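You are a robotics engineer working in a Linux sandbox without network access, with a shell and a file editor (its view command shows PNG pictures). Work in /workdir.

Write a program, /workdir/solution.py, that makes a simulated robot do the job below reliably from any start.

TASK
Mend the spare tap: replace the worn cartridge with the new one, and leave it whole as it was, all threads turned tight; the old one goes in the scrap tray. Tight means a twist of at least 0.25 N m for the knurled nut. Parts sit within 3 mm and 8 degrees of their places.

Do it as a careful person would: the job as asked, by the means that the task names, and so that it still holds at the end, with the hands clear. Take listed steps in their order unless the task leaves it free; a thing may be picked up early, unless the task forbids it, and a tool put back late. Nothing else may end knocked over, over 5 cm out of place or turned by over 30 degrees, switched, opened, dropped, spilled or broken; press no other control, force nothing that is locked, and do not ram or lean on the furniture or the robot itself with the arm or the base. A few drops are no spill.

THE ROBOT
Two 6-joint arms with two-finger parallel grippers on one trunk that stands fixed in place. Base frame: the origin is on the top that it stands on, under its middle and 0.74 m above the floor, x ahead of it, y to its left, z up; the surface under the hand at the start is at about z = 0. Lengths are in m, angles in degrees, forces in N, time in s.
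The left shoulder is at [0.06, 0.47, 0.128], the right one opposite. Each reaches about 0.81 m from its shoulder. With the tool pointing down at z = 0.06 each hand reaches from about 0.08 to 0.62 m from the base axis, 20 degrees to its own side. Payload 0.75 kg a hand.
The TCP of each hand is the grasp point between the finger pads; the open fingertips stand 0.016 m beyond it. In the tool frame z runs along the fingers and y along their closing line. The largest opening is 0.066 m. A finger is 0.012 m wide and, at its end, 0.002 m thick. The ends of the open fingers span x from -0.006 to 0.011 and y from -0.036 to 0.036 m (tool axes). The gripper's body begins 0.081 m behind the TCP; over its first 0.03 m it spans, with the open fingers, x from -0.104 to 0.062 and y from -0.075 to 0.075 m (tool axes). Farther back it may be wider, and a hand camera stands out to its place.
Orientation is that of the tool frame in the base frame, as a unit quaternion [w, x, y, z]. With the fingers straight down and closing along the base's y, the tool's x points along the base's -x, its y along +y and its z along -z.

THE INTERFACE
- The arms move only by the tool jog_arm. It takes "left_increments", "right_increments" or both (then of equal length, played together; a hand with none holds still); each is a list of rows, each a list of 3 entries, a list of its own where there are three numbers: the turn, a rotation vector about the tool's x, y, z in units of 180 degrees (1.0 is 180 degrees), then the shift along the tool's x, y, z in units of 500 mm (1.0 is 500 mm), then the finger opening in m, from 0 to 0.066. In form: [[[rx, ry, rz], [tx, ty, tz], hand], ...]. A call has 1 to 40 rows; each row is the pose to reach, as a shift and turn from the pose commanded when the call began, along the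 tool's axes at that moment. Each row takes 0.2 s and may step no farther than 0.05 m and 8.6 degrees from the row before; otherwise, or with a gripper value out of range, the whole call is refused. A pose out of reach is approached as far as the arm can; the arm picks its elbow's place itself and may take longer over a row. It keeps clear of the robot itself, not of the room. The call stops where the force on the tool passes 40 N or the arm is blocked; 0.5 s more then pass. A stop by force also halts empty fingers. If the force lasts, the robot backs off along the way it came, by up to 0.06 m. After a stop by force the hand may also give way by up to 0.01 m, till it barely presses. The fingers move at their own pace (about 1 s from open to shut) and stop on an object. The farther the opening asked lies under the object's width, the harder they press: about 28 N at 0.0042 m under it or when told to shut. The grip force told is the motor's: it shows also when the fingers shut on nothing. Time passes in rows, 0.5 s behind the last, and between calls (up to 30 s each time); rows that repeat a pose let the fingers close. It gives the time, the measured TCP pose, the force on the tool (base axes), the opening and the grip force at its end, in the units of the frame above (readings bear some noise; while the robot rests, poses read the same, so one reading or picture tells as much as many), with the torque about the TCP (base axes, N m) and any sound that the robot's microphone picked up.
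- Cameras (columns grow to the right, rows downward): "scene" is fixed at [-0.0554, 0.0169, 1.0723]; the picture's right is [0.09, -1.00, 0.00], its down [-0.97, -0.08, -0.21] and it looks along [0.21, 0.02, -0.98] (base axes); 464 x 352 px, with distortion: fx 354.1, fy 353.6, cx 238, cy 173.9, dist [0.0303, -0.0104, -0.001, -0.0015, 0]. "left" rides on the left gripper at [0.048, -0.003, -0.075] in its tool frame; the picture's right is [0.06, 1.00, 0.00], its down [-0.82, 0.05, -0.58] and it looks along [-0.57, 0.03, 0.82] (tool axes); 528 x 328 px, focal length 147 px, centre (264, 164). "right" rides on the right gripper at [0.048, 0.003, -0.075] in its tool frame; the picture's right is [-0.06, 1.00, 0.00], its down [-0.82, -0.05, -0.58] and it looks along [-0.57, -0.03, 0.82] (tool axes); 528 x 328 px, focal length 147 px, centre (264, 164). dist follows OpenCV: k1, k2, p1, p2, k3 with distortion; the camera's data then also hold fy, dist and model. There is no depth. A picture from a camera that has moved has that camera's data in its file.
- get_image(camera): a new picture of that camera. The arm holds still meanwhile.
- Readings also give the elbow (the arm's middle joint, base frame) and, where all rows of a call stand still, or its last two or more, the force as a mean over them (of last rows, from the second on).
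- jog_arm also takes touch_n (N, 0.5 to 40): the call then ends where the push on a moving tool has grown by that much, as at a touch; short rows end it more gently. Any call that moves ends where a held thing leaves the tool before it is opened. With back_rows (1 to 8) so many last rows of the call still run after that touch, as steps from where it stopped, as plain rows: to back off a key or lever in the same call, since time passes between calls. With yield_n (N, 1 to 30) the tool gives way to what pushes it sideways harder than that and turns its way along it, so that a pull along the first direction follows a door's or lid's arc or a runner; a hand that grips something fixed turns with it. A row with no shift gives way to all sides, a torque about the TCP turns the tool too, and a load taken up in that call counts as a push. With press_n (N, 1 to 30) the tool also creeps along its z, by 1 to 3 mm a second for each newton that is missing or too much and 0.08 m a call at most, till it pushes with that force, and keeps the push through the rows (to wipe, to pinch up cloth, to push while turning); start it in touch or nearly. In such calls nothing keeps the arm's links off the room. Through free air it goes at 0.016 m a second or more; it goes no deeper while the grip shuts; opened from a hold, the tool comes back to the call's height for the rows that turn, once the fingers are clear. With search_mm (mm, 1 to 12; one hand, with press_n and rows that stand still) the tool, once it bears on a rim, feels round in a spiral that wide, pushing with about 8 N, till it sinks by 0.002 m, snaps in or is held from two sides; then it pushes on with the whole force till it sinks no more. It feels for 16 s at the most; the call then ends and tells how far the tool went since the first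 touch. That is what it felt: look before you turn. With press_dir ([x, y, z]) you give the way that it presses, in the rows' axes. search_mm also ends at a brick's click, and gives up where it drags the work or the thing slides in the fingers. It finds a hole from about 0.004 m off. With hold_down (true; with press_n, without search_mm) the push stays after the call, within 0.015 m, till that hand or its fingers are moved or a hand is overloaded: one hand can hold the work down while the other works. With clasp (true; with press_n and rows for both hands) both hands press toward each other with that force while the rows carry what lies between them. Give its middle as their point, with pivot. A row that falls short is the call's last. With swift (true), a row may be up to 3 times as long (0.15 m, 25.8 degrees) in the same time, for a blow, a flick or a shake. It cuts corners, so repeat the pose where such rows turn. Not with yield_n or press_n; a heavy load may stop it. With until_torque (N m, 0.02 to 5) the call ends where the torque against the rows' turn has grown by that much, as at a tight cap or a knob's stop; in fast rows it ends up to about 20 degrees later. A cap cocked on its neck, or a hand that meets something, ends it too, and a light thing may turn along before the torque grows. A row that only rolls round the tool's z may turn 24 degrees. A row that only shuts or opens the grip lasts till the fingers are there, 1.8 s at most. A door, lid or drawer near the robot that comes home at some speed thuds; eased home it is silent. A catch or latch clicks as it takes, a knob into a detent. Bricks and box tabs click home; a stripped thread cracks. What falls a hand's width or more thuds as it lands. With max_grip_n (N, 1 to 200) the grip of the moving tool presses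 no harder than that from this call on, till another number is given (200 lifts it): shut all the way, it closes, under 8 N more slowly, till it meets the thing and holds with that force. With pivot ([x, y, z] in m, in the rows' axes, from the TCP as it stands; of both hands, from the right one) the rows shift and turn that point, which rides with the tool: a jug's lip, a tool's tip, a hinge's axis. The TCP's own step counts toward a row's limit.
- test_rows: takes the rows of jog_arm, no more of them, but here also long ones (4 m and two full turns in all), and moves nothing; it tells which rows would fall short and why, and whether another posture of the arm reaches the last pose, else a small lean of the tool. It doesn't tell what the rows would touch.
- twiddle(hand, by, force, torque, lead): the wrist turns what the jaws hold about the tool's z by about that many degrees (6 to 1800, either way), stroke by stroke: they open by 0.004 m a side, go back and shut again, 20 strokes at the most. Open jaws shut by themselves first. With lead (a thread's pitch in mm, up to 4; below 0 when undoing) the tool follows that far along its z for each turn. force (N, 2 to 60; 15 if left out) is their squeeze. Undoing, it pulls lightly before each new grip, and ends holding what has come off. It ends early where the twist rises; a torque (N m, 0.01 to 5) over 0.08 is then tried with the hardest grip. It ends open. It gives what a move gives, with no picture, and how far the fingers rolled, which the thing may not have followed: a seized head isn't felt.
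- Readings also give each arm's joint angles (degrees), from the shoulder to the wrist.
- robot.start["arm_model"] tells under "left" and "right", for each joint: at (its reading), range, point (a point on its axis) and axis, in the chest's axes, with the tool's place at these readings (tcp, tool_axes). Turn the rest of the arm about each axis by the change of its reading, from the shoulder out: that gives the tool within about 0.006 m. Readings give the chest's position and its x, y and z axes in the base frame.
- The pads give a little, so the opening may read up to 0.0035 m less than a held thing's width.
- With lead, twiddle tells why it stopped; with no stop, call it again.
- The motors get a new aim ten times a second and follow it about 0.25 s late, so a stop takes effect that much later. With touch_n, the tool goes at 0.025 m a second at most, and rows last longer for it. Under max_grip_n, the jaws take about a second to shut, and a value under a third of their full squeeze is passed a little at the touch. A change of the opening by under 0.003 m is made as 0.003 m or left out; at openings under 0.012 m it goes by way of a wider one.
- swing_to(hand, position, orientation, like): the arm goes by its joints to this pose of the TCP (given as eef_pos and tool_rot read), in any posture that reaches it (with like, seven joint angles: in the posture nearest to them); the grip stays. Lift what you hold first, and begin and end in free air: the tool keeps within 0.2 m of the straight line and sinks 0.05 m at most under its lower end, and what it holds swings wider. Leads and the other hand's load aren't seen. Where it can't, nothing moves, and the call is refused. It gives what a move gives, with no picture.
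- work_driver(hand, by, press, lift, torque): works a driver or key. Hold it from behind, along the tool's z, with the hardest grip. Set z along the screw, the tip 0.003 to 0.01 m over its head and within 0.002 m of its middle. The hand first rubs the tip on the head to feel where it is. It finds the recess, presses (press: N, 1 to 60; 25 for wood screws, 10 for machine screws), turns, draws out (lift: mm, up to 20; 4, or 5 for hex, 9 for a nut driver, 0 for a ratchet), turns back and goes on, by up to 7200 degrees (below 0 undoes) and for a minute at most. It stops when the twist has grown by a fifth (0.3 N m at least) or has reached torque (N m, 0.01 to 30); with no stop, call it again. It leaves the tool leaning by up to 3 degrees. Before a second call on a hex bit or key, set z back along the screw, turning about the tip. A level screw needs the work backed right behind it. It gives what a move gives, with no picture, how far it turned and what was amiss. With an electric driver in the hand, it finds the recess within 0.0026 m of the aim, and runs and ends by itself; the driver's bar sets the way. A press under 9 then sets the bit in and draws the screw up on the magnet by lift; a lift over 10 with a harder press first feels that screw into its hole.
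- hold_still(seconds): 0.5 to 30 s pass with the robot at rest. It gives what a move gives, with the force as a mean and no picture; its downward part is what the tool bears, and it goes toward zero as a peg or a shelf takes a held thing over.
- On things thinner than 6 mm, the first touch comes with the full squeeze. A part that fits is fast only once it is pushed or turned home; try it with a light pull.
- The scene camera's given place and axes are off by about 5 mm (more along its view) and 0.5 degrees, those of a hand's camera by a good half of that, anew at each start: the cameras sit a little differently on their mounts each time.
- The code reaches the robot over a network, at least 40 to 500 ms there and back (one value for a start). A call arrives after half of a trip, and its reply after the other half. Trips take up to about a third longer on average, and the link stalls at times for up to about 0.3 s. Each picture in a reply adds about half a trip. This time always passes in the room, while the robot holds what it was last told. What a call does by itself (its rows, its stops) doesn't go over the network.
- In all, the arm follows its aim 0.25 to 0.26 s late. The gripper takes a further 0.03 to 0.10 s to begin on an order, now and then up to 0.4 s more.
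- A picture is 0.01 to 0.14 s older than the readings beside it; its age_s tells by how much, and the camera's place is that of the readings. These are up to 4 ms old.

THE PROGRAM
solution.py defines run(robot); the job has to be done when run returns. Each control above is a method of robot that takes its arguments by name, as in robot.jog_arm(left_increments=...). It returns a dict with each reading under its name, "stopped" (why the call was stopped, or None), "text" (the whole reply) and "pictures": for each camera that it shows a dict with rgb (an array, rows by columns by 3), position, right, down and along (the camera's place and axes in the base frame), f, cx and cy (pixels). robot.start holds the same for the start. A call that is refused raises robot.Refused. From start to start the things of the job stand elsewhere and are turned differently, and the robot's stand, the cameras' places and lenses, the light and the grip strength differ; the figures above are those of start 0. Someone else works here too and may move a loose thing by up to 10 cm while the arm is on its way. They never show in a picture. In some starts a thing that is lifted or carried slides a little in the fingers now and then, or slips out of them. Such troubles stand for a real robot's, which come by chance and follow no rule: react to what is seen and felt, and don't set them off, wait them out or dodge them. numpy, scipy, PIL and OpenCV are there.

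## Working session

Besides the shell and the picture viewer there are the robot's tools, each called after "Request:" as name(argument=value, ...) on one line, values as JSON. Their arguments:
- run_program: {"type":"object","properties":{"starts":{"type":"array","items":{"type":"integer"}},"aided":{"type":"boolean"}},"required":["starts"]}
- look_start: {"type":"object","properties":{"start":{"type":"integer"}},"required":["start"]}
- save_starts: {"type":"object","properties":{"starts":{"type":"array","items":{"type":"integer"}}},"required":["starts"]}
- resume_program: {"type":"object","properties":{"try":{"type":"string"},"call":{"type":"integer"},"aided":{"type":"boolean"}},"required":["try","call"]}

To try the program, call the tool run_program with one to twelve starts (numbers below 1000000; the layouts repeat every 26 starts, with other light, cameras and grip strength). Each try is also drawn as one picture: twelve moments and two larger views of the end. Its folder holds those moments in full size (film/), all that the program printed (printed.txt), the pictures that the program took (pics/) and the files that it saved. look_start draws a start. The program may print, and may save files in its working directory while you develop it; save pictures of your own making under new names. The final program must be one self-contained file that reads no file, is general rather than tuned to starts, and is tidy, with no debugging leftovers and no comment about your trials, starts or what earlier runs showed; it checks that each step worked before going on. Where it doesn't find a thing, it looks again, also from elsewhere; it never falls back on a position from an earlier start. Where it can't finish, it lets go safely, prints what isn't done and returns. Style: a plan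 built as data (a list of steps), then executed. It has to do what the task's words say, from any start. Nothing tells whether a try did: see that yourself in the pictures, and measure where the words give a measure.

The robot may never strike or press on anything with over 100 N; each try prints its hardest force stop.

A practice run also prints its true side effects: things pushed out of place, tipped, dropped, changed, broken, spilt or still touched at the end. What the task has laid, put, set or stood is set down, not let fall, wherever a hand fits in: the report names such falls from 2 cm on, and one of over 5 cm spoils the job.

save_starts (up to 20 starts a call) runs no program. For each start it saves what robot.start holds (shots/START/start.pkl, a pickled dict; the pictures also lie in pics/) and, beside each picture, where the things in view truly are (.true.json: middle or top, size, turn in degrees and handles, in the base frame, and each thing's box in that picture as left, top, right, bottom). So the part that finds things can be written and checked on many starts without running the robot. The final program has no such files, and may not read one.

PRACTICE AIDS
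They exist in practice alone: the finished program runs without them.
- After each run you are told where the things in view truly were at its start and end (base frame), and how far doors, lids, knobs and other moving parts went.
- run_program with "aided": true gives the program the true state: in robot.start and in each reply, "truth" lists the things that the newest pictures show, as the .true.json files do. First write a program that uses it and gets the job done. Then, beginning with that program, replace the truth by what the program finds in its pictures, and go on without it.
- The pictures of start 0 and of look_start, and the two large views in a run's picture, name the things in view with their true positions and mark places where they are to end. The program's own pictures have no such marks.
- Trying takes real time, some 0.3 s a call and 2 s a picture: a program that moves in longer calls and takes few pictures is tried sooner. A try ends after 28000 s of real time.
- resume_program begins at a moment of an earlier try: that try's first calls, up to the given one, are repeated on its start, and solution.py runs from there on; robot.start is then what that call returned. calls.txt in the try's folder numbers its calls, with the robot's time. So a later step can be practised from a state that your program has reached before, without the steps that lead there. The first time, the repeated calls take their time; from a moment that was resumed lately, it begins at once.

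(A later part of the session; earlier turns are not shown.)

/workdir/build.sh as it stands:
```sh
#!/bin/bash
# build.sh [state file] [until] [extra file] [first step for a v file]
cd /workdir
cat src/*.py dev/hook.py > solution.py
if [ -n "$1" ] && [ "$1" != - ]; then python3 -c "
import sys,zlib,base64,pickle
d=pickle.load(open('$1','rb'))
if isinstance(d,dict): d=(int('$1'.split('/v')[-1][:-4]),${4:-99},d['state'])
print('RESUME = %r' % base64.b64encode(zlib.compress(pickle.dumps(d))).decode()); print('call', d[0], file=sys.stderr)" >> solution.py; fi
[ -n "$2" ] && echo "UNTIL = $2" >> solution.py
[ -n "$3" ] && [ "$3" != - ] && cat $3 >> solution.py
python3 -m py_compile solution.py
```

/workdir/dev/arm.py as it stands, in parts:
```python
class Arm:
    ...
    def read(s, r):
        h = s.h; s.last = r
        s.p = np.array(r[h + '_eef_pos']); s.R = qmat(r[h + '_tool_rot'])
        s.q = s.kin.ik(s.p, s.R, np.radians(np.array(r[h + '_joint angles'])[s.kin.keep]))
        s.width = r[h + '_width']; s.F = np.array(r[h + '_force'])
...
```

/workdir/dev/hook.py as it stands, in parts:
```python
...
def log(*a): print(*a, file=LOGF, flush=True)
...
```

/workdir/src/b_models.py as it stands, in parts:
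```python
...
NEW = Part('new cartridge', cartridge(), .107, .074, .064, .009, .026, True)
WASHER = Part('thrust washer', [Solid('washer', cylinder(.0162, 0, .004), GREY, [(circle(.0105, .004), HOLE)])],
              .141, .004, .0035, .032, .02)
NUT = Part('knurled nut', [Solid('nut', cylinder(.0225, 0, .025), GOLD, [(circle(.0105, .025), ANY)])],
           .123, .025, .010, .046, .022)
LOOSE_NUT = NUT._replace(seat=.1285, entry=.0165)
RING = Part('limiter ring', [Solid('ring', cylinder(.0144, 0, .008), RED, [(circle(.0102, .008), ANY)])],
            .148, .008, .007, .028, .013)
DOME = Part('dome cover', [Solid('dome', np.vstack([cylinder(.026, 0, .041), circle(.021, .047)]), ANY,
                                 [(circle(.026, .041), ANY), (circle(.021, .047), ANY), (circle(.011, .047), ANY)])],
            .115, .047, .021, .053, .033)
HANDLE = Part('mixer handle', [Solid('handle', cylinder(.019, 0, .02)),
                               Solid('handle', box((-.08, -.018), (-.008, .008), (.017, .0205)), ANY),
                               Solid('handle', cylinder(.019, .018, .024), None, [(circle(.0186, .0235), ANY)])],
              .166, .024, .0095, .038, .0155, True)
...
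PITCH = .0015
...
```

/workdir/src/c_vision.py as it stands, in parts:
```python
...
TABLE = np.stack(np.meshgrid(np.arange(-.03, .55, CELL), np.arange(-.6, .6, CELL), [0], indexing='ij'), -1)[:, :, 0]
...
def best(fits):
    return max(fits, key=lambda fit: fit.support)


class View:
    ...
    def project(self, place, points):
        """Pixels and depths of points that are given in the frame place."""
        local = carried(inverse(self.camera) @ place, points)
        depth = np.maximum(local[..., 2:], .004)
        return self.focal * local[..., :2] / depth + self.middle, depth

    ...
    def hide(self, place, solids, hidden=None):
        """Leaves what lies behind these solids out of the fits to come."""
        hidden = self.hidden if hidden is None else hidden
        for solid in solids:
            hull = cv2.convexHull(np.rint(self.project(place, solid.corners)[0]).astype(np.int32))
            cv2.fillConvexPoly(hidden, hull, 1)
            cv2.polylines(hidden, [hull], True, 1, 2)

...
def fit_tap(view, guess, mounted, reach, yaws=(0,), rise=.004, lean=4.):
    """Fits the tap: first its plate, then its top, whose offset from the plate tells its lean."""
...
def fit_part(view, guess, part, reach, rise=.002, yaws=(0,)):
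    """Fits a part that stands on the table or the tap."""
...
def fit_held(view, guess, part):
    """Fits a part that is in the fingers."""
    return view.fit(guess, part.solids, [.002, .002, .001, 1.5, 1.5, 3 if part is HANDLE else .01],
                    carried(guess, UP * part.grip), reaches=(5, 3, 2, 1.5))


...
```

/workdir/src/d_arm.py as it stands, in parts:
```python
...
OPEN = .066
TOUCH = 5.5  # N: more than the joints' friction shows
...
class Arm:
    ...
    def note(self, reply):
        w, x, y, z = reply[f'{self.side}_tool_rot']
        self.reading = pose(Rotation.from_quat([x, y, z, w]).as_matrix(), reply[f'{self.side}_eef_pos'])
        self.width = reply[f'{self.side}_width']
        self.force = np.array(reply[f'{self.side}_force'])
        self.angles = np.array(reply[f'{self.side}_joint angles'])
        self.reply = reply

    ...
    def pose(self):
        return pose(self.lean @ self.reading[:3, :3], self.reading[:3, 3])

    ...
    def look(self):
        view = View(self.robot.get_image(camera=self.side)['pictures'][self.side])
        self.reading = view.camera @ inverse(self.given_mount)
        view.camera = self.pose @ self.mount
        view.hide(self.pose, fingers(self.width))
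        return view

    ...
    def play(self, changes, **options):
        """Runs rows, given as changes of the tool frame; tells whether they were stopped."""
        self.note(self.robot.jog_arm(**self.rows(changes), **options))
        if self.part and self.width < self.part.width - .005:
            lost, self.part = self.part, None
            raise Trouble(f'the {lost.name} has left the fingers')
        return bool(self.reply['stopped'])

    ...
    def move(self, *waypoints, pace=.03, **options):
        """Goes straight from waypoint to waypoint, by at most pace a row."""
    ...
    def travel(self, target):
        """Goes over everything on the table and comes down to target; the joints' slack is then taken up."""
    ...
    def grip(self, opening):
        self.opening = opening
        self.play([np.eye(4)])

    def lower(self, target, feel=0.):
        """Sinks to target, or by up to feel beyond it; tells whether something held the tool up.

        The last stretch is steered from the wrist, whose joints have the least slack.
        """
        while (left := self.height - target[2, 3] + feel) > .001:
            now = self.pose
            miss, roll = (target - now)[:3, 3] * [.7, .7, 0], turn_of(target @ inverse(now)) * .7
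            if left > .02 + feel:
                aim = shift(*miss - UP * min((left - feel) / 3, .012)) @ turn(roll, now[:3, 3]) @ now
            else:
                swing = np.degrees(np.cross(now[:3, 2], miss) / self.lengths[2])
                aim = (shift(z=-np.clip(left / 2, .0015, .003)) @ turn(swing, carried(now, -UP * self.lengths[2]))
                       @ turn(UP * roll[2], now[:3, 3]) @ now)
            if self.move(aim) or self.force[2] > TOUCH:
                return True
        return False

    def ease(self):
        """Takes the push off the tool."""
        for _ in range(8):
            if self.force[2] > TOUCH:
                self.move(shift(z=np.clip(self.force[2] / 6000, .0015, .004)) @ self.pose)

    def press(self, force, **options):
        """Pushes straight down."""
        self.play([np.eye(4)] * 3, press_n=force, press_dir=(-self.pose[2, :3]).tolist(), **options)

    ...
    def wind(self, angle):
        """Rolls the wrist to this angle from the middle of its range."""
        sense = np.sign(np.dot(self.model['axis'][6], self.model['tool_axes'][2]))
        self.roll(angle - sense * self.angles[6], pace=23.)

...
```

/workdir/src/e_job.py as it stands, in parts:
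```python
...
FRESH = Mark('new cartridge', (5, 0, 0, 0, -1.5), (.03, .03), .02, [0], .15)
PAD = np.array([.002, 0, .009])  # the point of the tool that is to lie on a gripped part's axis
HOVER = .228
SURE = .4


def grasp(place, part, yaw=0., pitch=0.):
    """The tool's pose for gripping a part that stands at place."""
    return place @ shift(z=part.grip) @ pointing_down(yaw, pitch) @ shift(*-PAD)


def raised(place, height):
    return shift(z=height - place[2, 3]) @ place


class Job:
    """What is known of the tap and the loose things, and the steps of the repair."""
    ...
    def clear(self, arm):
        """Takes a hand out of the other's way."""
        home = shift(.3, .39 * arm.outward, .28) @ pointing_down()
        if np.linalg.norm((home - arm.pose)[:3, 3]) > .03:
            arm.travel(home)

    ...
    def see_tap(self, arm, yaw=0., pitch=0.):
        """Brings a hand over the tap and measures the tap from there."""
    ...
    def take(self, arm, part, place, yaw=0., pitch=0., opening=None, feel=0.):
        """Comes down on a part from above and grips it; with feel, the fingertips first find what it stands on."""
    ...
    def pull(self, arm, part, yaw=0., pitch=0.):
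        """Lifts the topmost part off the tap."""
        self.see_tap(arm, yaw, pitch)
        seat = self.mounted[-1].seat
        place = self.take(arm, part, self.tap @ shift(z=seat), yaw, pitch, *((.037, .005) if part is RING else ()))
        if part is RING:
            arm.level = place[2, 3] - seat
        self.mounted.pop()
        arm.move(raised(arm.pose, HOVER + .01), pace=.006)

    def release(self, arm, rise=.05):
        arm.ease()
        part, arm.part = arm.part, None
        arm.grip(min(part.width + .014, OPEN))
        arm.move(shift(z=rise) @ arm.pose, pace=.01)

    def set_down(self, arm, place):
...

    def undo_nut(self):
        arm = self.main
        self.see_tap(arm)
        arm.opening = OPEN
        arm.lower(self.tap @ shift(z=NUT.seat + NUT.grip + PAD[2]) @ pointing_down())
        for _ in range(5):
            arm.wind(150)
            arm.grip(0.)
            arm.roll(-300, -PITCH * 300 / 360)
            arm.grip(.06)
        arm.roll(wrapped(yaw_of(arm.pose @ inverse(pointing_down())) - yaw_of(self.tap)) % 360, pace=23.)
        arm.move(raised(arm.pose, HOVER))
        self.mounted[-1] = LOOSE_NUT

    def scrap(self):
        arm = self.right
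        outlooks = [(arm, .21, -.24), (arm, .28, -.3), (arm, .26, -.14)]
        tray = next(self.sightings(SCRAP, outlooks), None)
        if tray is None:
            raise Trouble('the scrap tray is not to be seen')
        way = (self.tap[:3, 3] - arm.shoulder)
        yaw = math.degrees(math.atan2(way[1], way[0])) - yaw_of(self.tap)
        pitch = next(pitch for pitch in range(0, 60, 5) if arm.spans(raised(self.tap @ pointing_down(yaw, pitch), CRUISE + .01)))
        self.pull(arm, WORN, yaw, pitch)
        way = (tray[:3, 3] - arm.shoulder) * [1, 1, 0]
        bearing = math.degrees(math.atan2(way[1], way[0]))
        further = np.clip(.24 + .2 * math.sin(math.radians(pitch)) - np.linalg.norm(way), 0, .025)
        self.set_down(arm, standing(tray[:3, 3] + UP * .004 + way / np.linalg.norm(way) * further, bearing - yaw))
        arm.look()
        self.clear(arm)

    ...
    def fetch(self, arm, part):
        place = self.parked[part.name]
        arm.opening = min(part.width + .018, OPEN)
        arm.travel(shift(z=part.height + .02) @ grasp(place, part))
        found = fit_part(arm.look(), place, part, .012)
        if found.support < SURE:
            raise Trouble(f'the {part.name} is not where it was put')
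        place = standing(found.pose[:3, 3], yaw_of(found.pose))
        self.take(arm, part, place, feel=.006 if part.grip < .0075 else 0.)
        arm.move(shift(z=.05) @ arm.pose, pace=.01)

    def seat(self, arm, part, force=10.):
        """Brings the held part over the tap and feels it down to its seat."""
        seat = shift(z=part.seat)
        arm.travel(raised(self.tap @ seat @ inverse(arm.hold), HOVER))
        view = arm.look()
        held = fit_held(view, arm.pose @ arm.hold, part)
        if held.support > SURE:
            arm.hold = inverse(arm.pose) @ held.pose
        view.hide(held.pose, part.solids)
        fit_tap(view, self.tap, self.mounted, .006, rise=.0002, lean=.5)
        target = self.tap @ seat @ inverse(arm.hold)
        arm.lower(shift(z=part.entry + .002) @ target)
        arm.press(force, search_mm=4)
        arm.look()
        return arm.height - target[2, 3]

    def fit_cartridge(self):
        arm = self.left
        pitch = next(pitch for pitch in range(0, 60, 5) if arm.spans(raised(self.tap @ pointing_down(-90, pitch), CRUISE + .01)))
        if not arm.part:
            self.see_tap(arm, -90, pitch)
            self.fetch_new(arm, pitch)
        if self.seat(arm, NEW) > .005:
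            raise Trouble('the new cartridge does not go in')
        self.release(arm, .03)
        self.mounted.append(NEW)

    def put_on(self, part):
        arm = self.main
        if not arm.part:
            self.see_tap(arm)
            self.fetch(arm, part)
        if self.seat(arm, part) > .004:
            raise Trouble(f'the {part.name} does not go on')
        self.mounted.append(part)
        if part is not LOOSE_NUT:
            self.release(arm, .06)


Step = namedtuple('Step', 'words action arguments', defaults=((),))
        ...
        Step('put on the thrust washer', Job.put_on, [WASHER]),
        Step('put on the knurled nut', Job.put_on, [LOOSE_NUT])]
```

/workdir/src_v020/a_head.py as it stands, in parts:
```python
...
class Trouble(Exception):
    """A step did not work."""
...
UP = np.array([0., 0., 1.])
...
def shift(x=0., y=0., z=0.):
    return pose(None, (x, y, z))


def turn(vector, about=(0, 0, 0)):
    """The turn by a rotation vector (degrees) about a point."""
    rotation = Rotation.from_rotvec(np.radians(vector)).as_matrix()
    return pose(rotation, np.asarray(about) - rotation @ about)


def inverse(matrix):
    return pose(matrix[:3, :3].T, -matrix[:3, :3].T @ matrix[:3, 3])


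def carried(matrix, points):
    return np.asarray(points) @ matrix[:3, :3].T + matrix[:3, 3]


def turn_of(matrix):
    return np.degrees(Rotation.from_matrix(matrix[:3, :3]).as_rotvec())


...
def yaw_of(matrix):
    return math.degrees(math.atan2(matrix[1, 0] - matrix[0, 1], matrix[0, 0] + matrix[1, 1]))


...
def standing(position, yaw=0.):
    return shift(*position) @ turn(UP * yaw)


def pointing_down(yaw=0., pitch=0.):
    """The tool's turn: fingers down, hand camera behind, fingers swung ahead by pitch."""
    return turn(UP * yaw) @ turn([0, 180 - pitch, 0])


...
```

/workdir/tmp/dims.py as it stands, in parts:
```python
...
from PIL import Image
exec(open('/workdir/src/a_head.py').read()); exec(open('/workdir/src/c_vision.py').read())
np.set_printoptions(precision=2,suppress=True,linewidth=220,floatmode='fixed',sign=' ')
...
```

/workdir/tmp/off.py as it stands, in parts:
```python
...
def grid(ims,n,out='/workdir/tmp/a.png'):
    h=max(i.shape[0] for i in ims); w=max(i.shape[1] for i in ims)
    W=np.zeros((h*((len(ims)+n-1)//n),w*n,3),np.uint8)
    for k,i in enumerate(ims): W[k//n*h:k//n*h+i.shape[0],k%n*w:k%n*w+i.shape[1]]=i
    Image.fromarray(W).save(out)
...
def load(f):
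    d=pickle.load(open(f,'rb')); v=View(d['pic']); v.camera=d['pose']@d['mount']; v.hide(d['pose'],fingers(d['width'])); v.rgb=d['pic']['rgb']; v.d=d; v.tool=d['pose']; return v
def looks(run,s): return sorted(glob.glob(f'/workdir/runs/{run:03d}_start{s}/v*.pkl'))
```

```bash
cd /workdir && python3 - <<'E'
p='/workdir/src/d_arm.py'; t=open(p).read()
a=t.index("    def lower(self"); b=t.index("    def ease(self")
t=t[:a]+'''    def lower(self, target, feel=0., play=.05):
        """Sinks to target, or by up to feel beyond it; tells whether something held the tool up.

        The last stretch is steered from the wrist, whose joints have the least slack, by at most play.
        """
        steered = np.zeros(3)
        while (left := self.height - target[2, 3] + feel) > .001:
            now = self.pose
            miss, roll = (target - now)[:3, 3] * [.7, .7, 0], turn_of(target @ inverse(now)) * .7
            miss = np.clip(steered + miss, -play, play) - steered
            steered += miss
            if left > .02 + feel and play > .01:
                aim = shift(*miss - UP * min((left - feel) / 3, .012)) @ turn(roll, now[:3, 3]) @ now
            else:
                swing = np.degrees(np.cross(now[:3, 2], miss) / self.lengths[2])
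                aim = (shift(z=-np.clip(left / 2, .0015, .003)) @ turn(swing, carried(now, -UP * self.lengths[2]))
                       @ turn(UP * roll[2] * (play > .01), now[:3, 3]) @ now)
            if self.move(aim) or self.force[2] > TOUCH:
                return True
        return False

    def rise(self, height, clear=.02):
        """Goes straight up to a height, steering till it has risen by clear."""
        start = self.pose
        for _ in range(8):
            if self.height < start[2, 3] + clear:
                self.move(shift(*(start - self.pose)[:2, 3] * .7, .007) @ self.pose)
        self.move(raised(start, height), pace=.012)

'''+t[b:]
t=t.replace("""        if self.part and self.width < self.part.width - .005:
            lost, self.part = self.part, None
""","""        if self.part and (self.width < self.part.width - .005 or 'left the tool' in (self.reply['stopped'] or '')):
            lost, self.part = self.part, None
            self.grip(min(lost.width + .02, OPEN))
""")
t=t.replace("        self.angles = np.array","        self.twist = reply[f'{self.side}_ft_torque'][2]\n        self.angles = np.array")
open(p,'w').write(t)
p='/workdir/src/a_head.py'; t=open(p).read()
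t=t.replace("def pointing_down","def raised(place, height):\n    return shift(z=height - place[2, 3]) @ place\n\n\ndef pointing_down")
open(p,'w').write(t)

p='/workdir/src/e_job.py'; t=open(p).read()
t=t.replace("def raised(place, height):\n    return shift(z=height - place[2, 3]) @ place\n\n\n","")
t=t.replace("PAD = np.array([.002,","PAD = np.array([.0025,")
t=t.replace("""        self.mounted.pop()
        arm.move(raised(arm.pose, HOVER + .01), pace=.006)
""","""        self.mounted.pop()
        fit_held(arm.look(), arm.pose @ arm.hold, part)
        arm.rise(HOVER + .01, part.entry)
""")
t=t.replace("""        arm.grip(min(part.width + .014, OPEN))
        arm.move(shift(z=rise) @ arm.pose, pace=.01)
""","""        arm.grip(min(part.width + .02, OPEN))
        arm.rise(arm.height + rise, part.height - part.grip + .007)
""")
a=t.index("    def undo_nut(self"); b=t.index("    def scrap(self")
t=t[:a]+'''    def around_nut(self, arm):
        self.see_tap(arm)
        arm.opening = OPEN
        if arm.lower(self.tap @ shift(z=NUT.seat + .013 + PAD[2]) @ pointing_down()):
            arm.rise(HOVER)
            raise Trouble('the fingers met something on their way to the nut')

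    def grip_nut(self, arm, angle):
        """Takes a new grip on the nut, with the wrist wound to this angle."""
        if arm.opening < OPEN:
            arm.grip(OPEN)
        arm.wind(angle)
        arm.grip(0.)
        if abs(arm.width - NUT.width) > .003:
            self.leave_nut(arm)
            raise Trouble('the fingers did not get the nut')

    def leave_nut(self, arm):
        arm.grip(OPEN)
        arm.wind(0)
        arm.rise(HOVER)

    def undo_nut(self):
        arm = self.main
        self.around_nut(arm)
        for _ in range(5):
            self.grip_nut(arm, 150)
            arm.roll(-300, -PITCH * 300 / 360)
        self.leave_nut(arm)
        self.mounted[-1] = LOOSE_NUT

    def do_up_nut(self):
        arm = self.main
        self.around_nut(arm)
        for _ in range(9):
            self.grip_nut(arm, -150)
            if arm.roll(300, PITCH * 300 / 360, until_torque=.12):
                self.grip_nut(arm, -60)
                for _ in range(25):
                    arm.play([turn(UP * 3)] * 2)
                    if arm.twist > TIGHT:
                        self.mounted[-1] = NUT
                        self.leave_nut(arm)
                        return
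        self.leave_nut(arm)
        raise Trouble('the nut does not get tight')

'''+t[b:]
t=t.replace("SURE = .4\n","SURE = .4\nTIGHT = .44  # N m: the twist asked for, the wrist's own friction and a margin\n")
a=t.index("    def seat(self"); b=t.index("    def fit_cartridge(self")
t=t[:a]+'''    def seat(self, arm, part):
        """Brings the held part over the tap and feels it down to its seat; gives how far above that it stays."""
        seat = shift(z=part.seat)
        arm.travel(raised(self.tap @ seat @ inverse(arm.hold), HOVER))
        view = arm.look()
        held = fit_held(view, arm.pose @ arm.hold, part)
        view.hide(held.pose, part.solids)
        fit_tap(view, self.tap, self.mounted, .006, rise=.0002, lean=.5)
        target = self.tap @ seat @ inverse(arm.hold)
        if not arm.lower(shift(z=part.entry) @ target):
            arm.lower(target, .005, .002)
        arm.look()
        if arm.height > target[2, 3] + .003 or part in (DOME, HANDLE):
            arm.press(20. if part in (DOME, HANDLE) else 8., search_mm=4)
            arm.look()
        return arm.height - target[2, 3]

'''+t[b:]
t=t.replace("""        if part is not LOOSE_NUT:
            self.release(arm, .06)
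""","""        self.release(arm, HOVER - arm.height)
""")
t=t.replace("""Job.put_on, [LOOSE_NUT])]""","""Job.put_on, [LOOSE_NUT]),
        Step('turn the knurled nut tight', Job.do_up_nut),
        Step('put on the limiter ring', Job.put_on, [RING]),
        Step('put on the dome cover', Job.put_on, [DOME]),
        Step('put on the mixer handle', Job.put_on, [HANDLE]),
        Step('check', lambda job: job.see_tap(job.main))]""")
t=t.replace("""        self.take(arm, part, place, feel=.006 if part.grip < .0075 else 0.)
        arm.move(shift(z=.05) @ arm.pose, pace=.01)
""","""        self.take(arm, part, place, feel=.006 if part.grip < .0075 else 0.)
        fit_held(arm.look(), arm.pose @ arm.hold, part)
        arm.move(shift(z=.05) @ arm.pose, pace=.01)
""")
t=t.replace("""        found = fit_part(arm.look(), place, part, .012)
        if found.support < SURE:
            raise""","""        found = fit_part(arm.look(), place, part, .012)
        if found.support < SURE:
            arm.travel(shift(z=.12) @ grasp(place, part))
            view = arm.look()
            found = best(fit_part(view, shift(x, y) @ place, part, .036) for x in (-.07, 0, .07) for y in (-.07, 0, .07))
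            if found.support > SURE:
                self.parked[part.name] = standing(found.pose[:3, 3], yaw_of(found.pose))
            raise""")
open(p,'w').write(t)
E
cat > tmp/x2.py <<'E'
def EXTRA(job):
    a=job.left; a.part=None
    job.mounted=[NEW,WASHER,NUT]; a.play([turn(UP*2)]*2); job.leave_nut(a)
    for p in (RING,DOME,HANDLE):
        log('==',p.name); job.put_on(p)
    job.see_tap(a)
E
./build.sh runs/027_start49/v437.pkl 99 tmp/x2.py
```

```text
call 437
```

Request:
resume_program(try="027_start49", call=437, aided=true)

```text
start 49: the program ran to its end; ended at 806 s after 145 calls; force stops 0; side effects: none; picture: runs/028_start49/film.png
truly, at the start (base frame, m): spare tap middle [0.227, 0.028, 0.067], turned -84.0 degrees; new cartridge middle [0.126, 0.178, 0.041], turned -88.0 degrees; mixer handle middle [0.226, 0.028, 0.177], turned -84.0 degrees; dome cover middle [0.257, 0.031, 0.139], turned -84.0 degrees; scrap tray top [0.144, -0.208, 0.004], turned -99.0 degrees; leaflet middle [0.453, -0.01, 0.133], turned -90.0 degrees; scrap tray middle [0.144, -0.208, 0.013], turned -99.0 degrees; parts tray middle [0.17, 0.24, 0.006], turned -88.0 degrees
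truly, at the end (base frame, m): spare tap middle [0.231, 0.031, 0.067], turned -80.0 degrees; mixer handle middle [0.23, 0.03, 0.177], turned -77.0 degrees; dome cover middle [0.26, 0.036, 0.14], turned -81.0 degrees; worn cartridge middle [0.149, -0.185, 0.041], turned -77.0 degrees; scrap tray top [0.144, -0.207, 0.004], turned -99.0 degrees; leaflet middle [0.453, -0.01, 0.133], turned -90.0 degrees; napkin middle [0.372, -0.533, 0.027], its own corners [[0.411, -0.531, 0.006], [0.45, -0.594, 0.025], [0.287, -0.662, 0.007], [0.294, -0.414, 0.044]], 36% lying open; parts tray middle [0.17, 0.24, 0.006], turned -88.0 degrees; linen basket middle [0.37, -0.555, 0.033], turned -90.0 degrees; scrap tray middle [0.144, -0.207, 0.013], turned -99.0 degrees
END 582
```

```bash
cd /workdir && ./lg 028 ring,cover,handle,tap | awk '/^ #[0-9]+ [0-9]+s/{ if ($0 !~ /heard|press|stopp/ && $0 ~ /g 0\.[0-9]/) next} {print}' | sed -e 's/ Tz [-0-9.]*//' | cut -c1-250
```

```text
 #438 644s l [258.9 34.6 135.4] yaw -42.5 lean [0.6 -1.5] F [0.3, -2.8, 1.6] w 45.5 g 31.9
== limiter ring
 #448 look tap [231, 31, 67] y-80.0 t0; handle [333, 300, 12] y-90.0 t0; cover [313, 176, 24] y-91.0 t0
 fit_tap 0.88 [258.0 35.3 1.1] yaw 11.3 lean [-0.0 -0.1] top [258.4 35.2 151.1] armlean [1.0 0.4]
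 #451 look tap [231, 31, 67] y-80.0 t0; ring [422, 301, 4] y-91.0 t0; handle [333, 300, 12] y-90.0 t0; cover [313, 176, 24] y-91.0 t0
 fit_part 0.75 [421.9 301.0 3.3] yaw 0.0 lean [0.0 0.0]
 #461 670s l [425.4 307.5 16.4] yaw 0.7 lean [-0.8 -0.0] F [-2.1, 3.6, 10.2] w 27.0 g 32.3
 #462 look tap [231, 31, 67] y-80.0 t0; ring [422, 308, 4] y-90.0 t0; handle [333, 300, 12] y-90.0 t0; cover [313, 176, 24] y-91.0 t0
 fit_held 0.72 [422.8 307.5 -0.1] yaw 0.0 lean [-0.1 0.6]
 #463 672s l [420.5 302.4 54.0] yaw 0.1 lean [-1.2 -1.4] F [0.6, -0.9, -2.9] w 27.3 g 31.4
 #464 677s l [258.2 39.0 249.0] yaw 11.6 lean [-0.6 1.2] F [-3.6, 5.1, -2.9] w 27.3 g 32.3
 #465 678s l [262.4 36.1 232.7] yaw 12.2 lean [-0.5 0.3] F [-0.6, -1.5, 1.5] w 27.3 g 32.0
 #466 look tap [231, 31, 67] y-80.0 t0; ring [260, 37, 219] y-79.0 t1; handle [333, 300, 12] y-90.0 t0; cover [313, 176, 24] y-91.0 t0
 fit_held 0.88 [259.2 35.6 215.6] yaw 11.4 lean [0.0 -0.4]
 fit_tap 0.89 [259.2 35.1 1.1] yaw 11.3 lean [-0.0 0.1] top [258.8 35.0 151.1] armlean [0.9 0.2]
 #467 679s l [262.6 34.9 216.5] yaw 12.1 lean [-0.9 -0.0] F [0.6, -1.9, 1.5] w 27.3 g 31.5
 #468 680s l [262.2 34.9 202.1] yaw 12.1 lean [-1.4 -0.4] F [1.8, -2.7, 1.4] w 27.3 g 31.8
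 #469 680s l [262.8 33.9 193.5] yaw 12.1 lean [-1.3 -0.3] F [2.3, -4.3, 0.7] w 27.3 g 31.5
 #470 681s l [262.4 34.9 187.1] yaw 12.1 lean [-1.7 -0.6] F [2.5, -3.8, 0.9] w 27.3 g 32.3
 #471 682s l [262.2 34.9 185.7] yaw 12.1 lean [-1.7 -0.6] F [2.0, -3.4, 0.8] w 27.3 g 32.0
 #472 683s l [262.1 35.5 181.1] yaw 12.1 lean [-1.8 -0.7] F [1.6, -4.7, 1.3] w 27.3 g 32.1
 #473 684s l [261.9 35.7 179.1] yaw 11.8 lean [-1.9 -0.7] F [1.1, -3.6, 0.6] w 27.3 g 31.8
 #474 685s l [261.8 36.0 178.4] yaw 11.7 lean [-2.0 -0.7] F [2.2, -4.2, 1.7] w 27.3 g 31.7
 #475 686s l [263.1 36.2 176.1] yaw 11.9 lean [-2.0 -0.7] F [2.1, -4.0, 1.2] w 27.3 g 31.8
 #476 686s l [262.1 35.7 172.9] yaw 11.8 lean [-1.8 -0.8] F [2.9, -4.8, 0.8] w 27.3 g 32.2
 #477 687s l [262.2 35.8 169.4] yaw 11.8 lean [-1.8 -0.8] F [3.3, -5.6, 2.2] w 27.3 g 31.6
 #478 688s l [262.4 35.6 168.0] yaw 11.8 lean [-1.8 -0.7] F [2.0, -4.1, 1.0] w 27.3 g 31.8
 #479 689s l [262.2 35.8 165.2] yaw 11.8 lean [-1.8 -0.7] F [2.6, -3.9, 4.9] w 27.3 g 32.2
 #480 690s l [262.2 35.8 165.2] yaw 11.8 lean [-1.6 -0.5] F [1.3, -2.7, 6.6] w 27.0 g 32.1
 #481 look tap [231, 31, 67] y-80.0 t0; ring [260, 37, 152] y-79.0 t1; handle [333, 300, 12] y-90.0 t0; cover [313, 176, 24] y-91.0 t0
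 #482 691s l [262.3 35.6 165.2] yaw 11.8 lean [-1.5 -0.5] F [2.2, -3.8, 3.9] w 27.3 g 32.5
== dome cover
 #487 look tap [231, 31, 67] y-80.0 t0; ring [260, 37, 152] y-79.0 t0; handle [333, 300, 12] y-90.0 t0; cover [313, 176, 24] y-91.0 t0
 fit_tap 0.92 [259.1 35.2 1.1] yaw 11.3 lean [-0.0 -0.0] top [259.2 35.2 151.1] armlean [0.9 0.2]
 #490 look tap [231, 31, 67] y-80.0 t0; handle [333, 300, 12] y-90.0 t0; cover [313, 176, 24] y-91.0 t0
 fit_part 0.93 [312.7 174.3 0.6] yaw -0.0 lean [-0.0 -1.0]
 #503 712s l [315.3 173.8 30.3] yaw 0.0 lean [-0.3 -0.3] F [-1.2, 1.2, 6.4] w 52.0 g 32.0
 #504 look tap [231, 31, 67] y-80.0 t0; handle [333, 300, 12] y-90.0 t0; cover [313, 175, 24] y-91.0 t0
 fit_held 0.59 [311.9 173.6 0.7] yaw -0.0 lean [0.2 -0.8]
 #505 714s l [312.2 177.3 68.1] yaw 0.0 lean [-1.5 -1.4] F [-0.3, 0.2, -3.0] w 52.0 g 30.9
 #506 718s l [261.0 37.0 248.4] yaw 11.5 lean [0.6 0.7] F [-2.7, 4.5, -4.1] w 52.0 g 32.1
 #507 718s l [263.4 35.0 233.0] yaw 11.6 lean [-0.1 -0.0] F [-0.2, -0.4, 2.4] w 52.0 g 32.2
 #508 look tap [231, 31, 67] y-80.0 t0; handle [333, 300, 12] y-90.0 t0; cover [262, 36, 225] y-79.0 t0
 fit_held 0.55 [259.5 35.1 203.1] yaw 11.6 lean [-0.1 -0.5]
 fit_tap 0.88 [259.0 35.1 0.9] yaw 11.3 lean [-0.2 -0.2] top [259.5 34.6 150.9] armlean [0.9 0.2]
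 #509 720s l [263.4 35.1 212.7] yaw 11.5 lean [-1.0 -0.6] F [2.0, -3.2, 0.9] w 52.0 g 31.8
 #510 721s l [262.5 34.2 195.7] yaw 11.1 lean [-1.0 -0.8] F [2.8, -6.0, 0.6] w 52.0 g 32.0
 #511 722s l [261.4 34.7 192.6] yaw 11.1 lean [-1.3 -0.9] F [2.8, -6.1, 0.4] w 52.0 g 31.4
 #512 722s l [260.6 34.9 191.6] yaw 11.4 lean [-1.4 -1.0] F [2.7, -5.9, 1.3] w 52.0 g 32.2
 #513 723s l [260.8 35.1 188.7] yaw 11.4 lean [-1.4 -0.8] F [3.0, -4.4, 0.6] w 52.0 g 31.7
 #514 724s l [261.9 35.7 186.6] yaw 11.4 lean [-1.7 -0.4] F [2.9, -5.9, 0.4] w 52.0 g 31.5
 #515 725s l [262.0 35.9 184.0] yaw 11.4 lean [-1.7 -0.4] F [2.2, -5.6, 1.5] w 52.0 g 32.3
 #516 726s l [261.8 35.7 181.8] yaw 11.4 lean [-1.7 -0.4] F [2.6, -5.0, 1.5] w 52.0 g 31.8
 #517 727s l [262.0 35.7 180.2] yaw 11.4 lean [-1.6 -0.5] F [2.0, -4.9, 0.6] w 52.0 g 32.5
 #518 728s l [262.1 35.7 179.4] yaw 11.4 lean [-1.6 -0.5] F [1.9, -5.1, 0.9] w 52.0 g 31.5
 #519 728s l [261.7 35.7 176.0] yaw 11.4 lean [-1.6 -0.5] F [2.6, -6.3, 1.4] w 52.0 g 31.7
 #520 729s l [261.7 35.1 173.2] yaw 11.4 lean [-1.5 -0.5] F [2.2, -5.4, 0.1] w 52.0 g 32.0
 #521 730s l [261.7 35.1 170.1] yaw 11.3 lean [-1.5 -0.5] F [2.4, -4.5, 1.2] w 52.0 g 31.7
 #522 731s l [261.2 35.2 165.3] yaw 11.3 lean [-1.5 -0.5] F [3.6, -7.1, 2.1] w 52.0 g 32.1
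 #523 732s l [261.3 35.2 164.3] yaw 11.2 lean [-1.4 -0.4] F [3.0, -6.6, 1.3] w 52.0 g 31.7
 #524 733s l [261.1 35.3 160.6] yaw 11.2 lean [-1.4 -0.3] F [3.1, -6.3, 2.3] w 52.0 g 31.6
 #525 734s l [261.1 35.2 160.5] yaw 11.2 lean [-1.5 -0.3] F [0.8, -4.2, 0.8] w 52.0 g 32.1
 #526 734s l [261.4 35.5 156.3] yaw 11.2 lean [-1.4 -0.0] F [2.1, -7.5, 2.4] w 52.0 g 31.7
 #527 735s l [261.2 35.2 153.6] yaw 11.1 lean [-1.4 -0.0] F [2.3, -7.7, 1.6] w 52.0 g 32.4
 #528 736s l [261.3 35.4 151.4] yaw 11.1 lean [-1.3 0.1] F [2.3, -6.4, 1.9] w 52.0 g 32.5
 #529 737s l [261.1 35.3 149.6] yaw 11.1 lean [-1.3 0.1] F [2.4, -5.7, 2.7] w 52.0 g 32.2
 #530 738s l [261.2 35.1 147.4] yaw 11.1 lean [-1.2 0.1] F [2.0, -4.6, 2.1] w 52.0 g 32.9
 #531 739s l [261.2 35.1 147.2] yaw 11.0 lean [-1.0 0.2] F [1.7, -4.3, 8.3] w 52.0 g 31.9
 #532 look tap [231, 31, 67] y-80.0 t0; ring [260, 37, 152] y-79.0 t0; handle [333, 300, 12] y-90.0 t0; cover [260, 36, 140] y-80.0 t1
 #533 756s l [260.7 34.1 146.9] yaw 9.6 lean [-0.8 1.4] F [-1.1, 7.0, 10.4] w 52.0 g 31.8 {'press_n': 20.0, 'search_mm': 4} ['the left tool went since the first touch: [-0.0005, -0.0009, -0.0005]']
 #534 look tap [231, 31, 67] y-80.0 t0; ring [260, 37, 152] y-79.0 t0; handle [333, 300, 12] y-90.0 t0; cover [260, 36, 140] y-81.0 t1
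 #535 757s l [260.8 34.0 146.9] yaw 9.6 lean [-0.7 1.4] F [0.3, 5.8, 8.6] w 52.0 g 31.8
 #536 758s l [260.8 34.0 147.0] yaw 9.6 lean [-0.7 1.3] F [-1.2, 7.7, 6.4] w 52.0 g 31.2
 #537 759s l [260.8 34.0 147.0] yaw 9.6 lean [-0.8 1.3] F [-0.9, 6.4, 4.4] w 52.0 g 32.0
== mixer handle
 #546 look tap [231, 31, 67] y-80.0 t0; ring [260, 37, 152] y-79.0 t0; handle [333, 300, 12] y-90.0 t0; cover [260, 36, 140] y-81.0 t0
 fit_tap 0.89 [259.0 35.1 0.9] yaw 11.4 lean [-0.1 -0.2] top [259.6 34.9 150.9] armlean [0.9 0.2]
 #549 look tap [231, 31, 67] y-80.0 t0; handle [333, 300, 12] y-90.0 t0; cover [260, 36, 140] y-81.0 t0
 fit_part 0.96 [362.1 299.6 2.8] yaw 0.4 lean [0.1 -2.1]
 #560 783s l [365.1 299.7 20.7] yaw 0.5 lean [-0.1 0.3] F [0.0, 0.1, 4.5] w 36.9 g 31.8
 #561 look tap [231, 31, 67] y-80.0 t0; handle [332, 301, 12] y-90.0 t0; cover [260, 36, 140] y-81.0 t0
 fit_held 0.91 [360.8 300.2 2.3] yaw 0.5 lean [-0.7 -3.2]
 #562 785s l [360.9 301.8 59.0] yaw 0.4 lean [-0.8 -1.1] F [0.4, 0.6, -2.8] w 36.9 g 32.4
 #563 789s l [260.7 34.6 248.0] yaw 11.2 lean [0.1 1.2] F [-3.0, 5.2, -3.3] w 36.9 g 32.4
 #564 790s l [265.5 34.4 224.7] yaw 11.9 lean [-0.8 0.5] F [-1.7, 1.5, -1.5] w 36.9 g 32.0
 #565 look tap [231, 31, 67] y-80.0 t0; handle [234, 30, 215] y-78.0 t1; cover [260, 36, 140] y-81.0 t0
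 fit_held 0.76 [259.9 33.2 206.5] yaw 11.8 lean [1.4 -4.6]
 fit_tap 0.96 [260.3 34.9 1.1] yaw 11.3 lean [-0.0 0.1] top [260.0 34.8 151.1] armlean [0.8 -0.0]
 #566 791s l [264.1 34.0 210.9] yaw 11.5 lean [-1.2 -0.1] F [3.2, -5.8, 1.9] w 36.9 g 32.0
 #567 792s l [263.1 35.3 207.7] yaw 11.5 lean [-1.2 -0.2] F [3.0, -6.6, 0.2] w 36.9 g 31.9
 #568 793s l [262.8 35.0 204.6] yaw 11.5 lean [-1.2 -0.5] F [2.9, -6.6, 0.4] w 36.9 g 31.6
 #569 793s l [262.7 35.2 204.1] yaw 11.5 lean [-1.4 -0.5] F [1.9, -5.2, 1.0] w 36.9 g 31.9
 #570 794s l [262.3 35.2 201.5] yaw 11.5 lean [-1.4 -0.5] F [2.1, -7.2, 2.7] w 36.9 g 31.5
 #571 795s l [262.2 34.9 201.3] yaw 11.4 lean [-1.2 -0.5] F [1.7, -5.6, 0.9] w 36.9 g 32.3
 #572 796s l [261.8 34.7 200.7] yaw 11.3 lean [-1.1 -0.5] F [1.7, -6.7, 3.8] w 36.9 g 32.4
 #573 797s l [261.6 34.8 200.7] yaw 11.1 lean [-0.9 -0.1] F [0.2, -4.6, 5.6] w 36.9 g 31.8
 #574 look tap [231, 31, 67] y-80.0 t0; handle [230, 30, 191] y-79.0 t1; cover [260, 36, 140] y-81.0 t0
 #575 801s l [260.6 35.8 187.3] yaw 11.0 lean [0.9 0.8] F [-1.3, 3.3, -1.3] w 36.9 g 32.1 {'press_n': 20.0, 'search_mm': 4} ['the left tool went since the first touch: [-0.0006, 0.0008, -0.0131]', 'stopped in row 3 (left hand): it sank and bears agai
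 #576 look tap [231, 31, 67] y-80.0 t0; handle [230, 31, 178] y-79.0 t1; cover [260, 36, 140] y-81.0 t0
 #582 look tap [231, 31, 67] y-80.0 t0; handle [230, 30, 177] y-77.0 t2; cover [260, 36, 140] y-81.0 t0
 fit_tap 0.78 [260.1 34.7 0.7] yaw 11.6 lean [-0.1 -0.0] top [260.2 34.6 150.7] armlean [0.8 -0.0]
```

```bash
cd /workdir && cat > tmp/x2.py <<'E'
def EXTRA(job):
    a=job.left
    for f in (10,15,20,25,30):
        a.press(f); a.look()
    a.ease()
    for k in range(5): a.move(shift(z=.003)@a.pose); a.look()
E
./build.sh runs/028_start49/v532.pkl 99 tmp/x2.py; ./lg 028 ring 451 461;  grep -h -B1 -A1 heard runs/0[12]*/log.txt | cut -c1-200 | head -30
```

```text
 #451 look ring [422, 301, 4] y-91.0 t0
 fit_part 0.75 [421.9 301.0 3.3] yaw 0.0 lean [0.0 0.0]
 #452 662s l [426.1 301.7 41.3] yaw -0.1 lean [0.1 0.3] F [1.0, -0.1, 0.9] Tz 0.02 w 45.5 g 0.1
 #453 663s l [425.6 300.7 33.7] yaw -0.2 lean [0.1 0.3] F [-0.1, -0.2, 1.4] Tz 0.03 w 45.5 g 0.0
 #454 664s l [423.3 301.2 29.6] yaw -0.1 lean [-0.1 -0.0] F [-0.9, 0.5, 0.9] Tz -0.01 w 45.5 g 0.0
 #455 664s l [424.4 301.1 26.7] yaw 0.3 lean [-0.1 0.2] F [0.1, -0.3, 1.2] Tz 0.0 w 45.5 g 0.0
 #456 665s l [424.5 301.0 24.9] yaw 0.2 lean [-0.2 0.2] F [0.3, 0.8, 1.6] Tz -0.01 w 45.5 g 0.2
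 #457 666s l [424.6 300.6 21.7] yaw -0.3 lean [-0.2 0.1] F [1.1, 0.0, 1.9] Tz -0.03 w 45.5 g 0.1
 #458 667s l [425.3 300.4 19.6] yaw -0.2 lean [-0.1 0.3] F [1.6, -0.4, 2.2] Tz 0.0 w 45.5 g 0.1
 #459 668s l [424.3 300.6 16.5] yaw -0.2 lean [-0.2 0.1] F [-3.0, 0.8, 6.5] Tz 0.02 w 45.5 g 0.1
 #460 669s l [424.4 300.6 16.5] yaw -0.1 lean [-0.2 0.1] F [-0.7, 0.7, 5.0] Tz -0.01 w 45.5 g 0.1
 #461 670s l [425.4 307.5 16.4] yaw 0.7 lean [-0.8 -0.0] F [-2.1, 3.6, 10.2] Tz -0.01 w 27.0 g 32.3
  #64 86s r [255.5 -47.3 144.8] yaw -16.9 lean [0.0 0.1] F [0.7, 1.1, 5.8] Tz 0.01 w 51.9 g 32.4  
  #65 90s r [254.8 -49.6 233.6] yaw -16.6 lean [ 0.5 -0.2] F [-3.0, -6.2, -3.3] Tz 0.02 w 51.9 g 33.2  ['heard: pop']
  #66 92s r [ 255.7 -265.1  157.7] yaw -0.2 lean [-0.0 -0.6] F [3.5, 1.7, 0.8] Tz 0.01 w 51.9 g 32.6  
--
  #68 77s l [199.6   8.8 137.1] yaw 2.5 lean [ 0.0 -0.1] F [-0.6, 1.1, 4.2] Tz 0.04 w 52.2 g 32.9  
  #69 81s l [199.2   9.7 236.0] yaw 2.5 lean [-0.2  0.1] F [-1.7, 5.8, -3.9] Tz -0.05 w 52.2 g 33.1  ['heard: pop']
  #70 83s l [265.5 157.3 236.4] yaw 0.2 lean [-0.6 -0.7] F [2.0, -4.1, 0.9] Tz 0.0 w 52.2 g 33.1  
--
  #66 76s l [257.6  31.4 143.8] yaw 7.5 lean [ 0.1 -0.2] F [3.1, -6.3, -0.4] Tz 0.01 w 65.8 g 0.1  
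  #67 77s l [257.5  31.2 143.9] yaw 7.1 lean [ 0.2 -0.2] F [2.2, -5.8, -0.1] Tz 0.03 w 52.0 g 31.0  ['heard: pop']
  #68 81s l [256.9  33.1 245.8] yaw 6.9 lean [1.1 0.4] F [-2.8, 4.8, -4.2] Tz 0.02 w 52.0 g 32.2  call 532
```

Request:
resume_program(try="028_start49", call=532, aided=true)

```text
start 49: the program ran to its end; ended at 758 s after 27 calls; force stops 0; side effects: mixer dome is still touched; picture: runs/029_start49/film.png
truly, at the start (base frame, m): spare tap middle [0.227, 0.028, 0.067], turned -84.0 degrees; new cartridge middle [0.126, 0.178, 0.041], turned -88.0 degrees; mixer handle middle [0.226, 0.028, 0.177], turned -84.0 degrees; dome cover middle [0.257, 0.031, 0.139], turned -84.0 degrees; scrap tray top [0.144, -0.208, 0.004], turned -99.0 degrees; leaflet middle [0.453, -0.01, 0.133], turned -90.0 degrees; scrap tray middle [0.144, -0.208, 0.013], turned -99.0 degrees; parts tray middle [0.17, 0.24, 0.006], turned -88.0 degrees
truly, at the end (base frame, m): spare tap middle [0.231, 0.032, 0.067], turned -79.0 degrees; new cartridge middle [0.258, 0.037, 0.144], turned -76.0 degrees; limiter ring middle [0.26, 0.038, 0.152], turned -79.0 degrees; mixer handle middle [0.333, 0.3, 0.012], turned -90.0 degrees; dome cover middle [0.26, 0.037, 0.139], turned -80.0 degrees; worn cartridge middle [0.149, -0.185, 0.041], turned -77.0 degrees; scrap tray top [0.144, -0.207, 0.004], turned -99.0 degrees; leaflet middle [0.453, -0.01, 0.133], turned -90.0 degrees; parts tray middle [0.17, 0.24, 0.006], turned -88.0 degrees; napkin middle [0.372, -0.533, 0.027], its own corners [[0.411, -0.531, 0.006], [0.45, -0.594, 0.025], [0.287, -0.662, 0.007], [0.294, -0.414, 0.044]], 36% lying open; scrap tray middle [0.144, -0.207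, 0.013], turned -99.0 degrees; linen basket middle [0.37, -0.555, 0.033], turned -90.0 degrees
END 559
```

```bash
cd /workdir && ./lg 029 cover | paste - - | cut -c1-330
```

```text
 #533 740s l [261.3 35.0 147.2] yaw 10.9 lean [-0.6 0.5] F [1.0, -4.0, 9.4] Tz -0.02 w 52.0 g 32.0 {'press_n': 10}	 #534 look cover [260, 36, 140] y-80.0 t1
 #535 742s l [261.4 34.8 147.0] yaw 10.9 lean [-0.2 0.7] F [-0.3, -0.2, 14.2] Tz -0.05 w 52.0 g 31.5 {'press_n': 15}	 #536 look cover [260, 36, 140] y-80.0 t1
 #537 743s l [261.3 35.1 146.5] yaw 10.9 lean [0.7 1.0] F [-0.7, -0.2, 18.2] Tz -0.02 w 52.0 g 31.8 {'press_n': 20}	 #538 look cover [260, 36, 139] y-80.0 t2
 #539 745s l [261.2 35.3 145.3] yaw 11.0 lean [0.9 1.1] F [-2.2, 3.3, 25.3] Tz 0.01 w 52.0 g 32.0 {'press_n': 25} ['heard: snap']	 #540 look cover [260, 36, 139] y-80.0 t0
 #541 746s l [260.8 35.3 141.3] yaw 10.8 lean [0.9 1.1] F [-4.0, 4.7, 24.2] Tz -0.03 w 52.0 g 31.5 {'press_n': 30}	 #542 look cover [260, 36, 139] y-80.0 t0
 #543 748s l [260.8 35.4 140.9] yaw 10.8 lean [0.9 1.1] F [-3.0, 2.8, 21.8] Tz -0.04 w 52.0 g 31.7	 #544 748s l [260.8 35.3 140.9] yaw 10.8 lean [0.8 1.1] F [-3.5, 5.5, 15.4] Tz 0.02 w 52.0 g 32.1
 #545 749s l [260.7 35.3 141.0] yaw 10.8 lean [0.6 1.0] F [-1.9, 5.1, 14.0] Tz 0.0 w 52.0 g 32.0	 #546 750s l [260.7 35.3 141.0] yaw 10.8 lean [0.5 1.0] F [-2.8, 4.3, 10.4] Tz -0.01 w 52.0 g 31.8
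 #547 751s l [260.8 35.2 140.9] yaw 10.8 lean [0.4 0.8] F [-2.9, 4.8, 8.3] Tz -0.03 w 52.0 g 31.6	 #548 752s l [260.8 35.2 140.9] yaw 10.8 lean [0.1 0.8] F [-1.2, 4.0, 6.9] Tz -0.01 w 52.0 g 31.4
 #549 753s l [260.8 35.2 140.8] yaw 10.8 lean [0.1 0.8] F [-2.8, 3.5, 4.3] Tz -0.03 w 52.0 g 32.1	 #550 754s l [260.8 35.1 140.8] yaw 10.8 lean [-0.2 0.7] F [-2.3, 2.7, -0.3] Tz -0.05 w 52.0 g 32.0
 #551 look cover [260, 36, 139] y-80.0 t0	 #552 755s l [260.8 35.1 140.9] yaw 10.8 lean [-0.4 0.5] F [-1.4, 0.0, -3.4] Tz 0.02 w 52.0 g 31.6
 #553 look cover [260, 36, 139] y-80.0 t0	 #554 756s l [260.8 35.1 140.9] yaw 10.8 lean [-0.5 0.5] F [0.4, -0.6, -5.2] Tz 0.02 w 52.0 g 31.9
 #555 look cover [260, 36, 139] y-80.0 t0	 #556 757s l [260.9 35.0 141.1] yaw 10.8 lean [-0.8 0.3] F [-0.6, -2.4, -9.7] Tz 0.04 w 52.0 g 31.8
 #557 look cover [260, 36, 139] y-80.0 t0	 #558 758s l [260.8 35.8 141.3] yaw 11.0 lean [-1.3 0.1] F [-0.5, -1.0, -12.6] Tz 0.13 w 52.0 g 32.5
 #559 look cover [260, 37, 139] y-80.0 t0	
```

```bash
cd /workdir && export OMP_NUM_THREADS=1 OPENBLAS_NUM_THREADS=1 && cat tmp/s4.py; cat > tmp/n5.py <<'E'
exec(open('/workdir/tmp/off.py').read())
ims=[]
for s in (38,26,28):
    n,k,st=pickle.load(open(f'/workdir/runs/020_start{s}/s02.pkl','rb'))
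    T={k:np.unpackbits(v)[:TABLE[...,0].size].reshape(TABLE.shape[:2]).astype(bool) for k,v in st['table'].items()}
    m=np.dstack([T['bare']*200,T['bare']*160,T['grey']*200]).astype(np.uint8)
    row=[]
    for f in looks(20,s)[-2-(1 if s==38 else 0):][:2] if s==38 else [f for f in looks(20,s) if int(f[-7:-4])<=n][-2:]:
        v=load(f); px,d=v.project(np.eye(4),TABLE); im=cv2.remap(v.rgb,px[...,0].astype(np.float32),px[...,1].astype(np.float32),cv2.INTER_LINEAR); im[d[...,0]<.02]=0; row.append(im)
    ims+= [np.ascontiguousarray(x[::-1,::-1]) for x in row+[m]]
grid(ims,3)
E
python3 tmp/n5.py
```

```text
exec(open('/workdir/tmp/off.py').read())
ims=[]
class A: pass
for s in (28,36,38,40,41,45,49,43):
    F=looks(19,s); T=start_truth(s); a=A(); a.outward=1 if s in (28,49) else -1; a.shoulder=np.array([.06,.47*a.outward,.128])
    t=Table()
    for f in (F[:2] if a.outward>0 else F[2:4]):
        v=load(f); v.hide(T['tap'],tap_model([WORN]+STACK)); t.note(v)
    im=np.dstack([t.bare*160]*3).astype(np.uint8); im[t.grey&~t.bare]=(0,60,90); parked=[]
    for part in STACK[::-1]:
        try: P=t.spot(a,part,T['tap'],parked)
        except Trouble as e: print(s,e); continue
        parked.append((P,part.solids))
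    print(s,[tuple((P[:2,3]*1000).astype(int).tolist()) for P,_ in parked])
    for P,so in parked+[(T['tap'],BODY)]:
        for solid in placed(P,so): cv2.fillConvexPoly(im,cv2.convexHull(np.rint((solid.corners - TABLE[0, 0])[:, 1::-1] / CELL).astype(np.int32)),(255,0,0))
    ims.append(np.ascontiguousarray(im[::-1,::-1]))
grid(ims,4)
```

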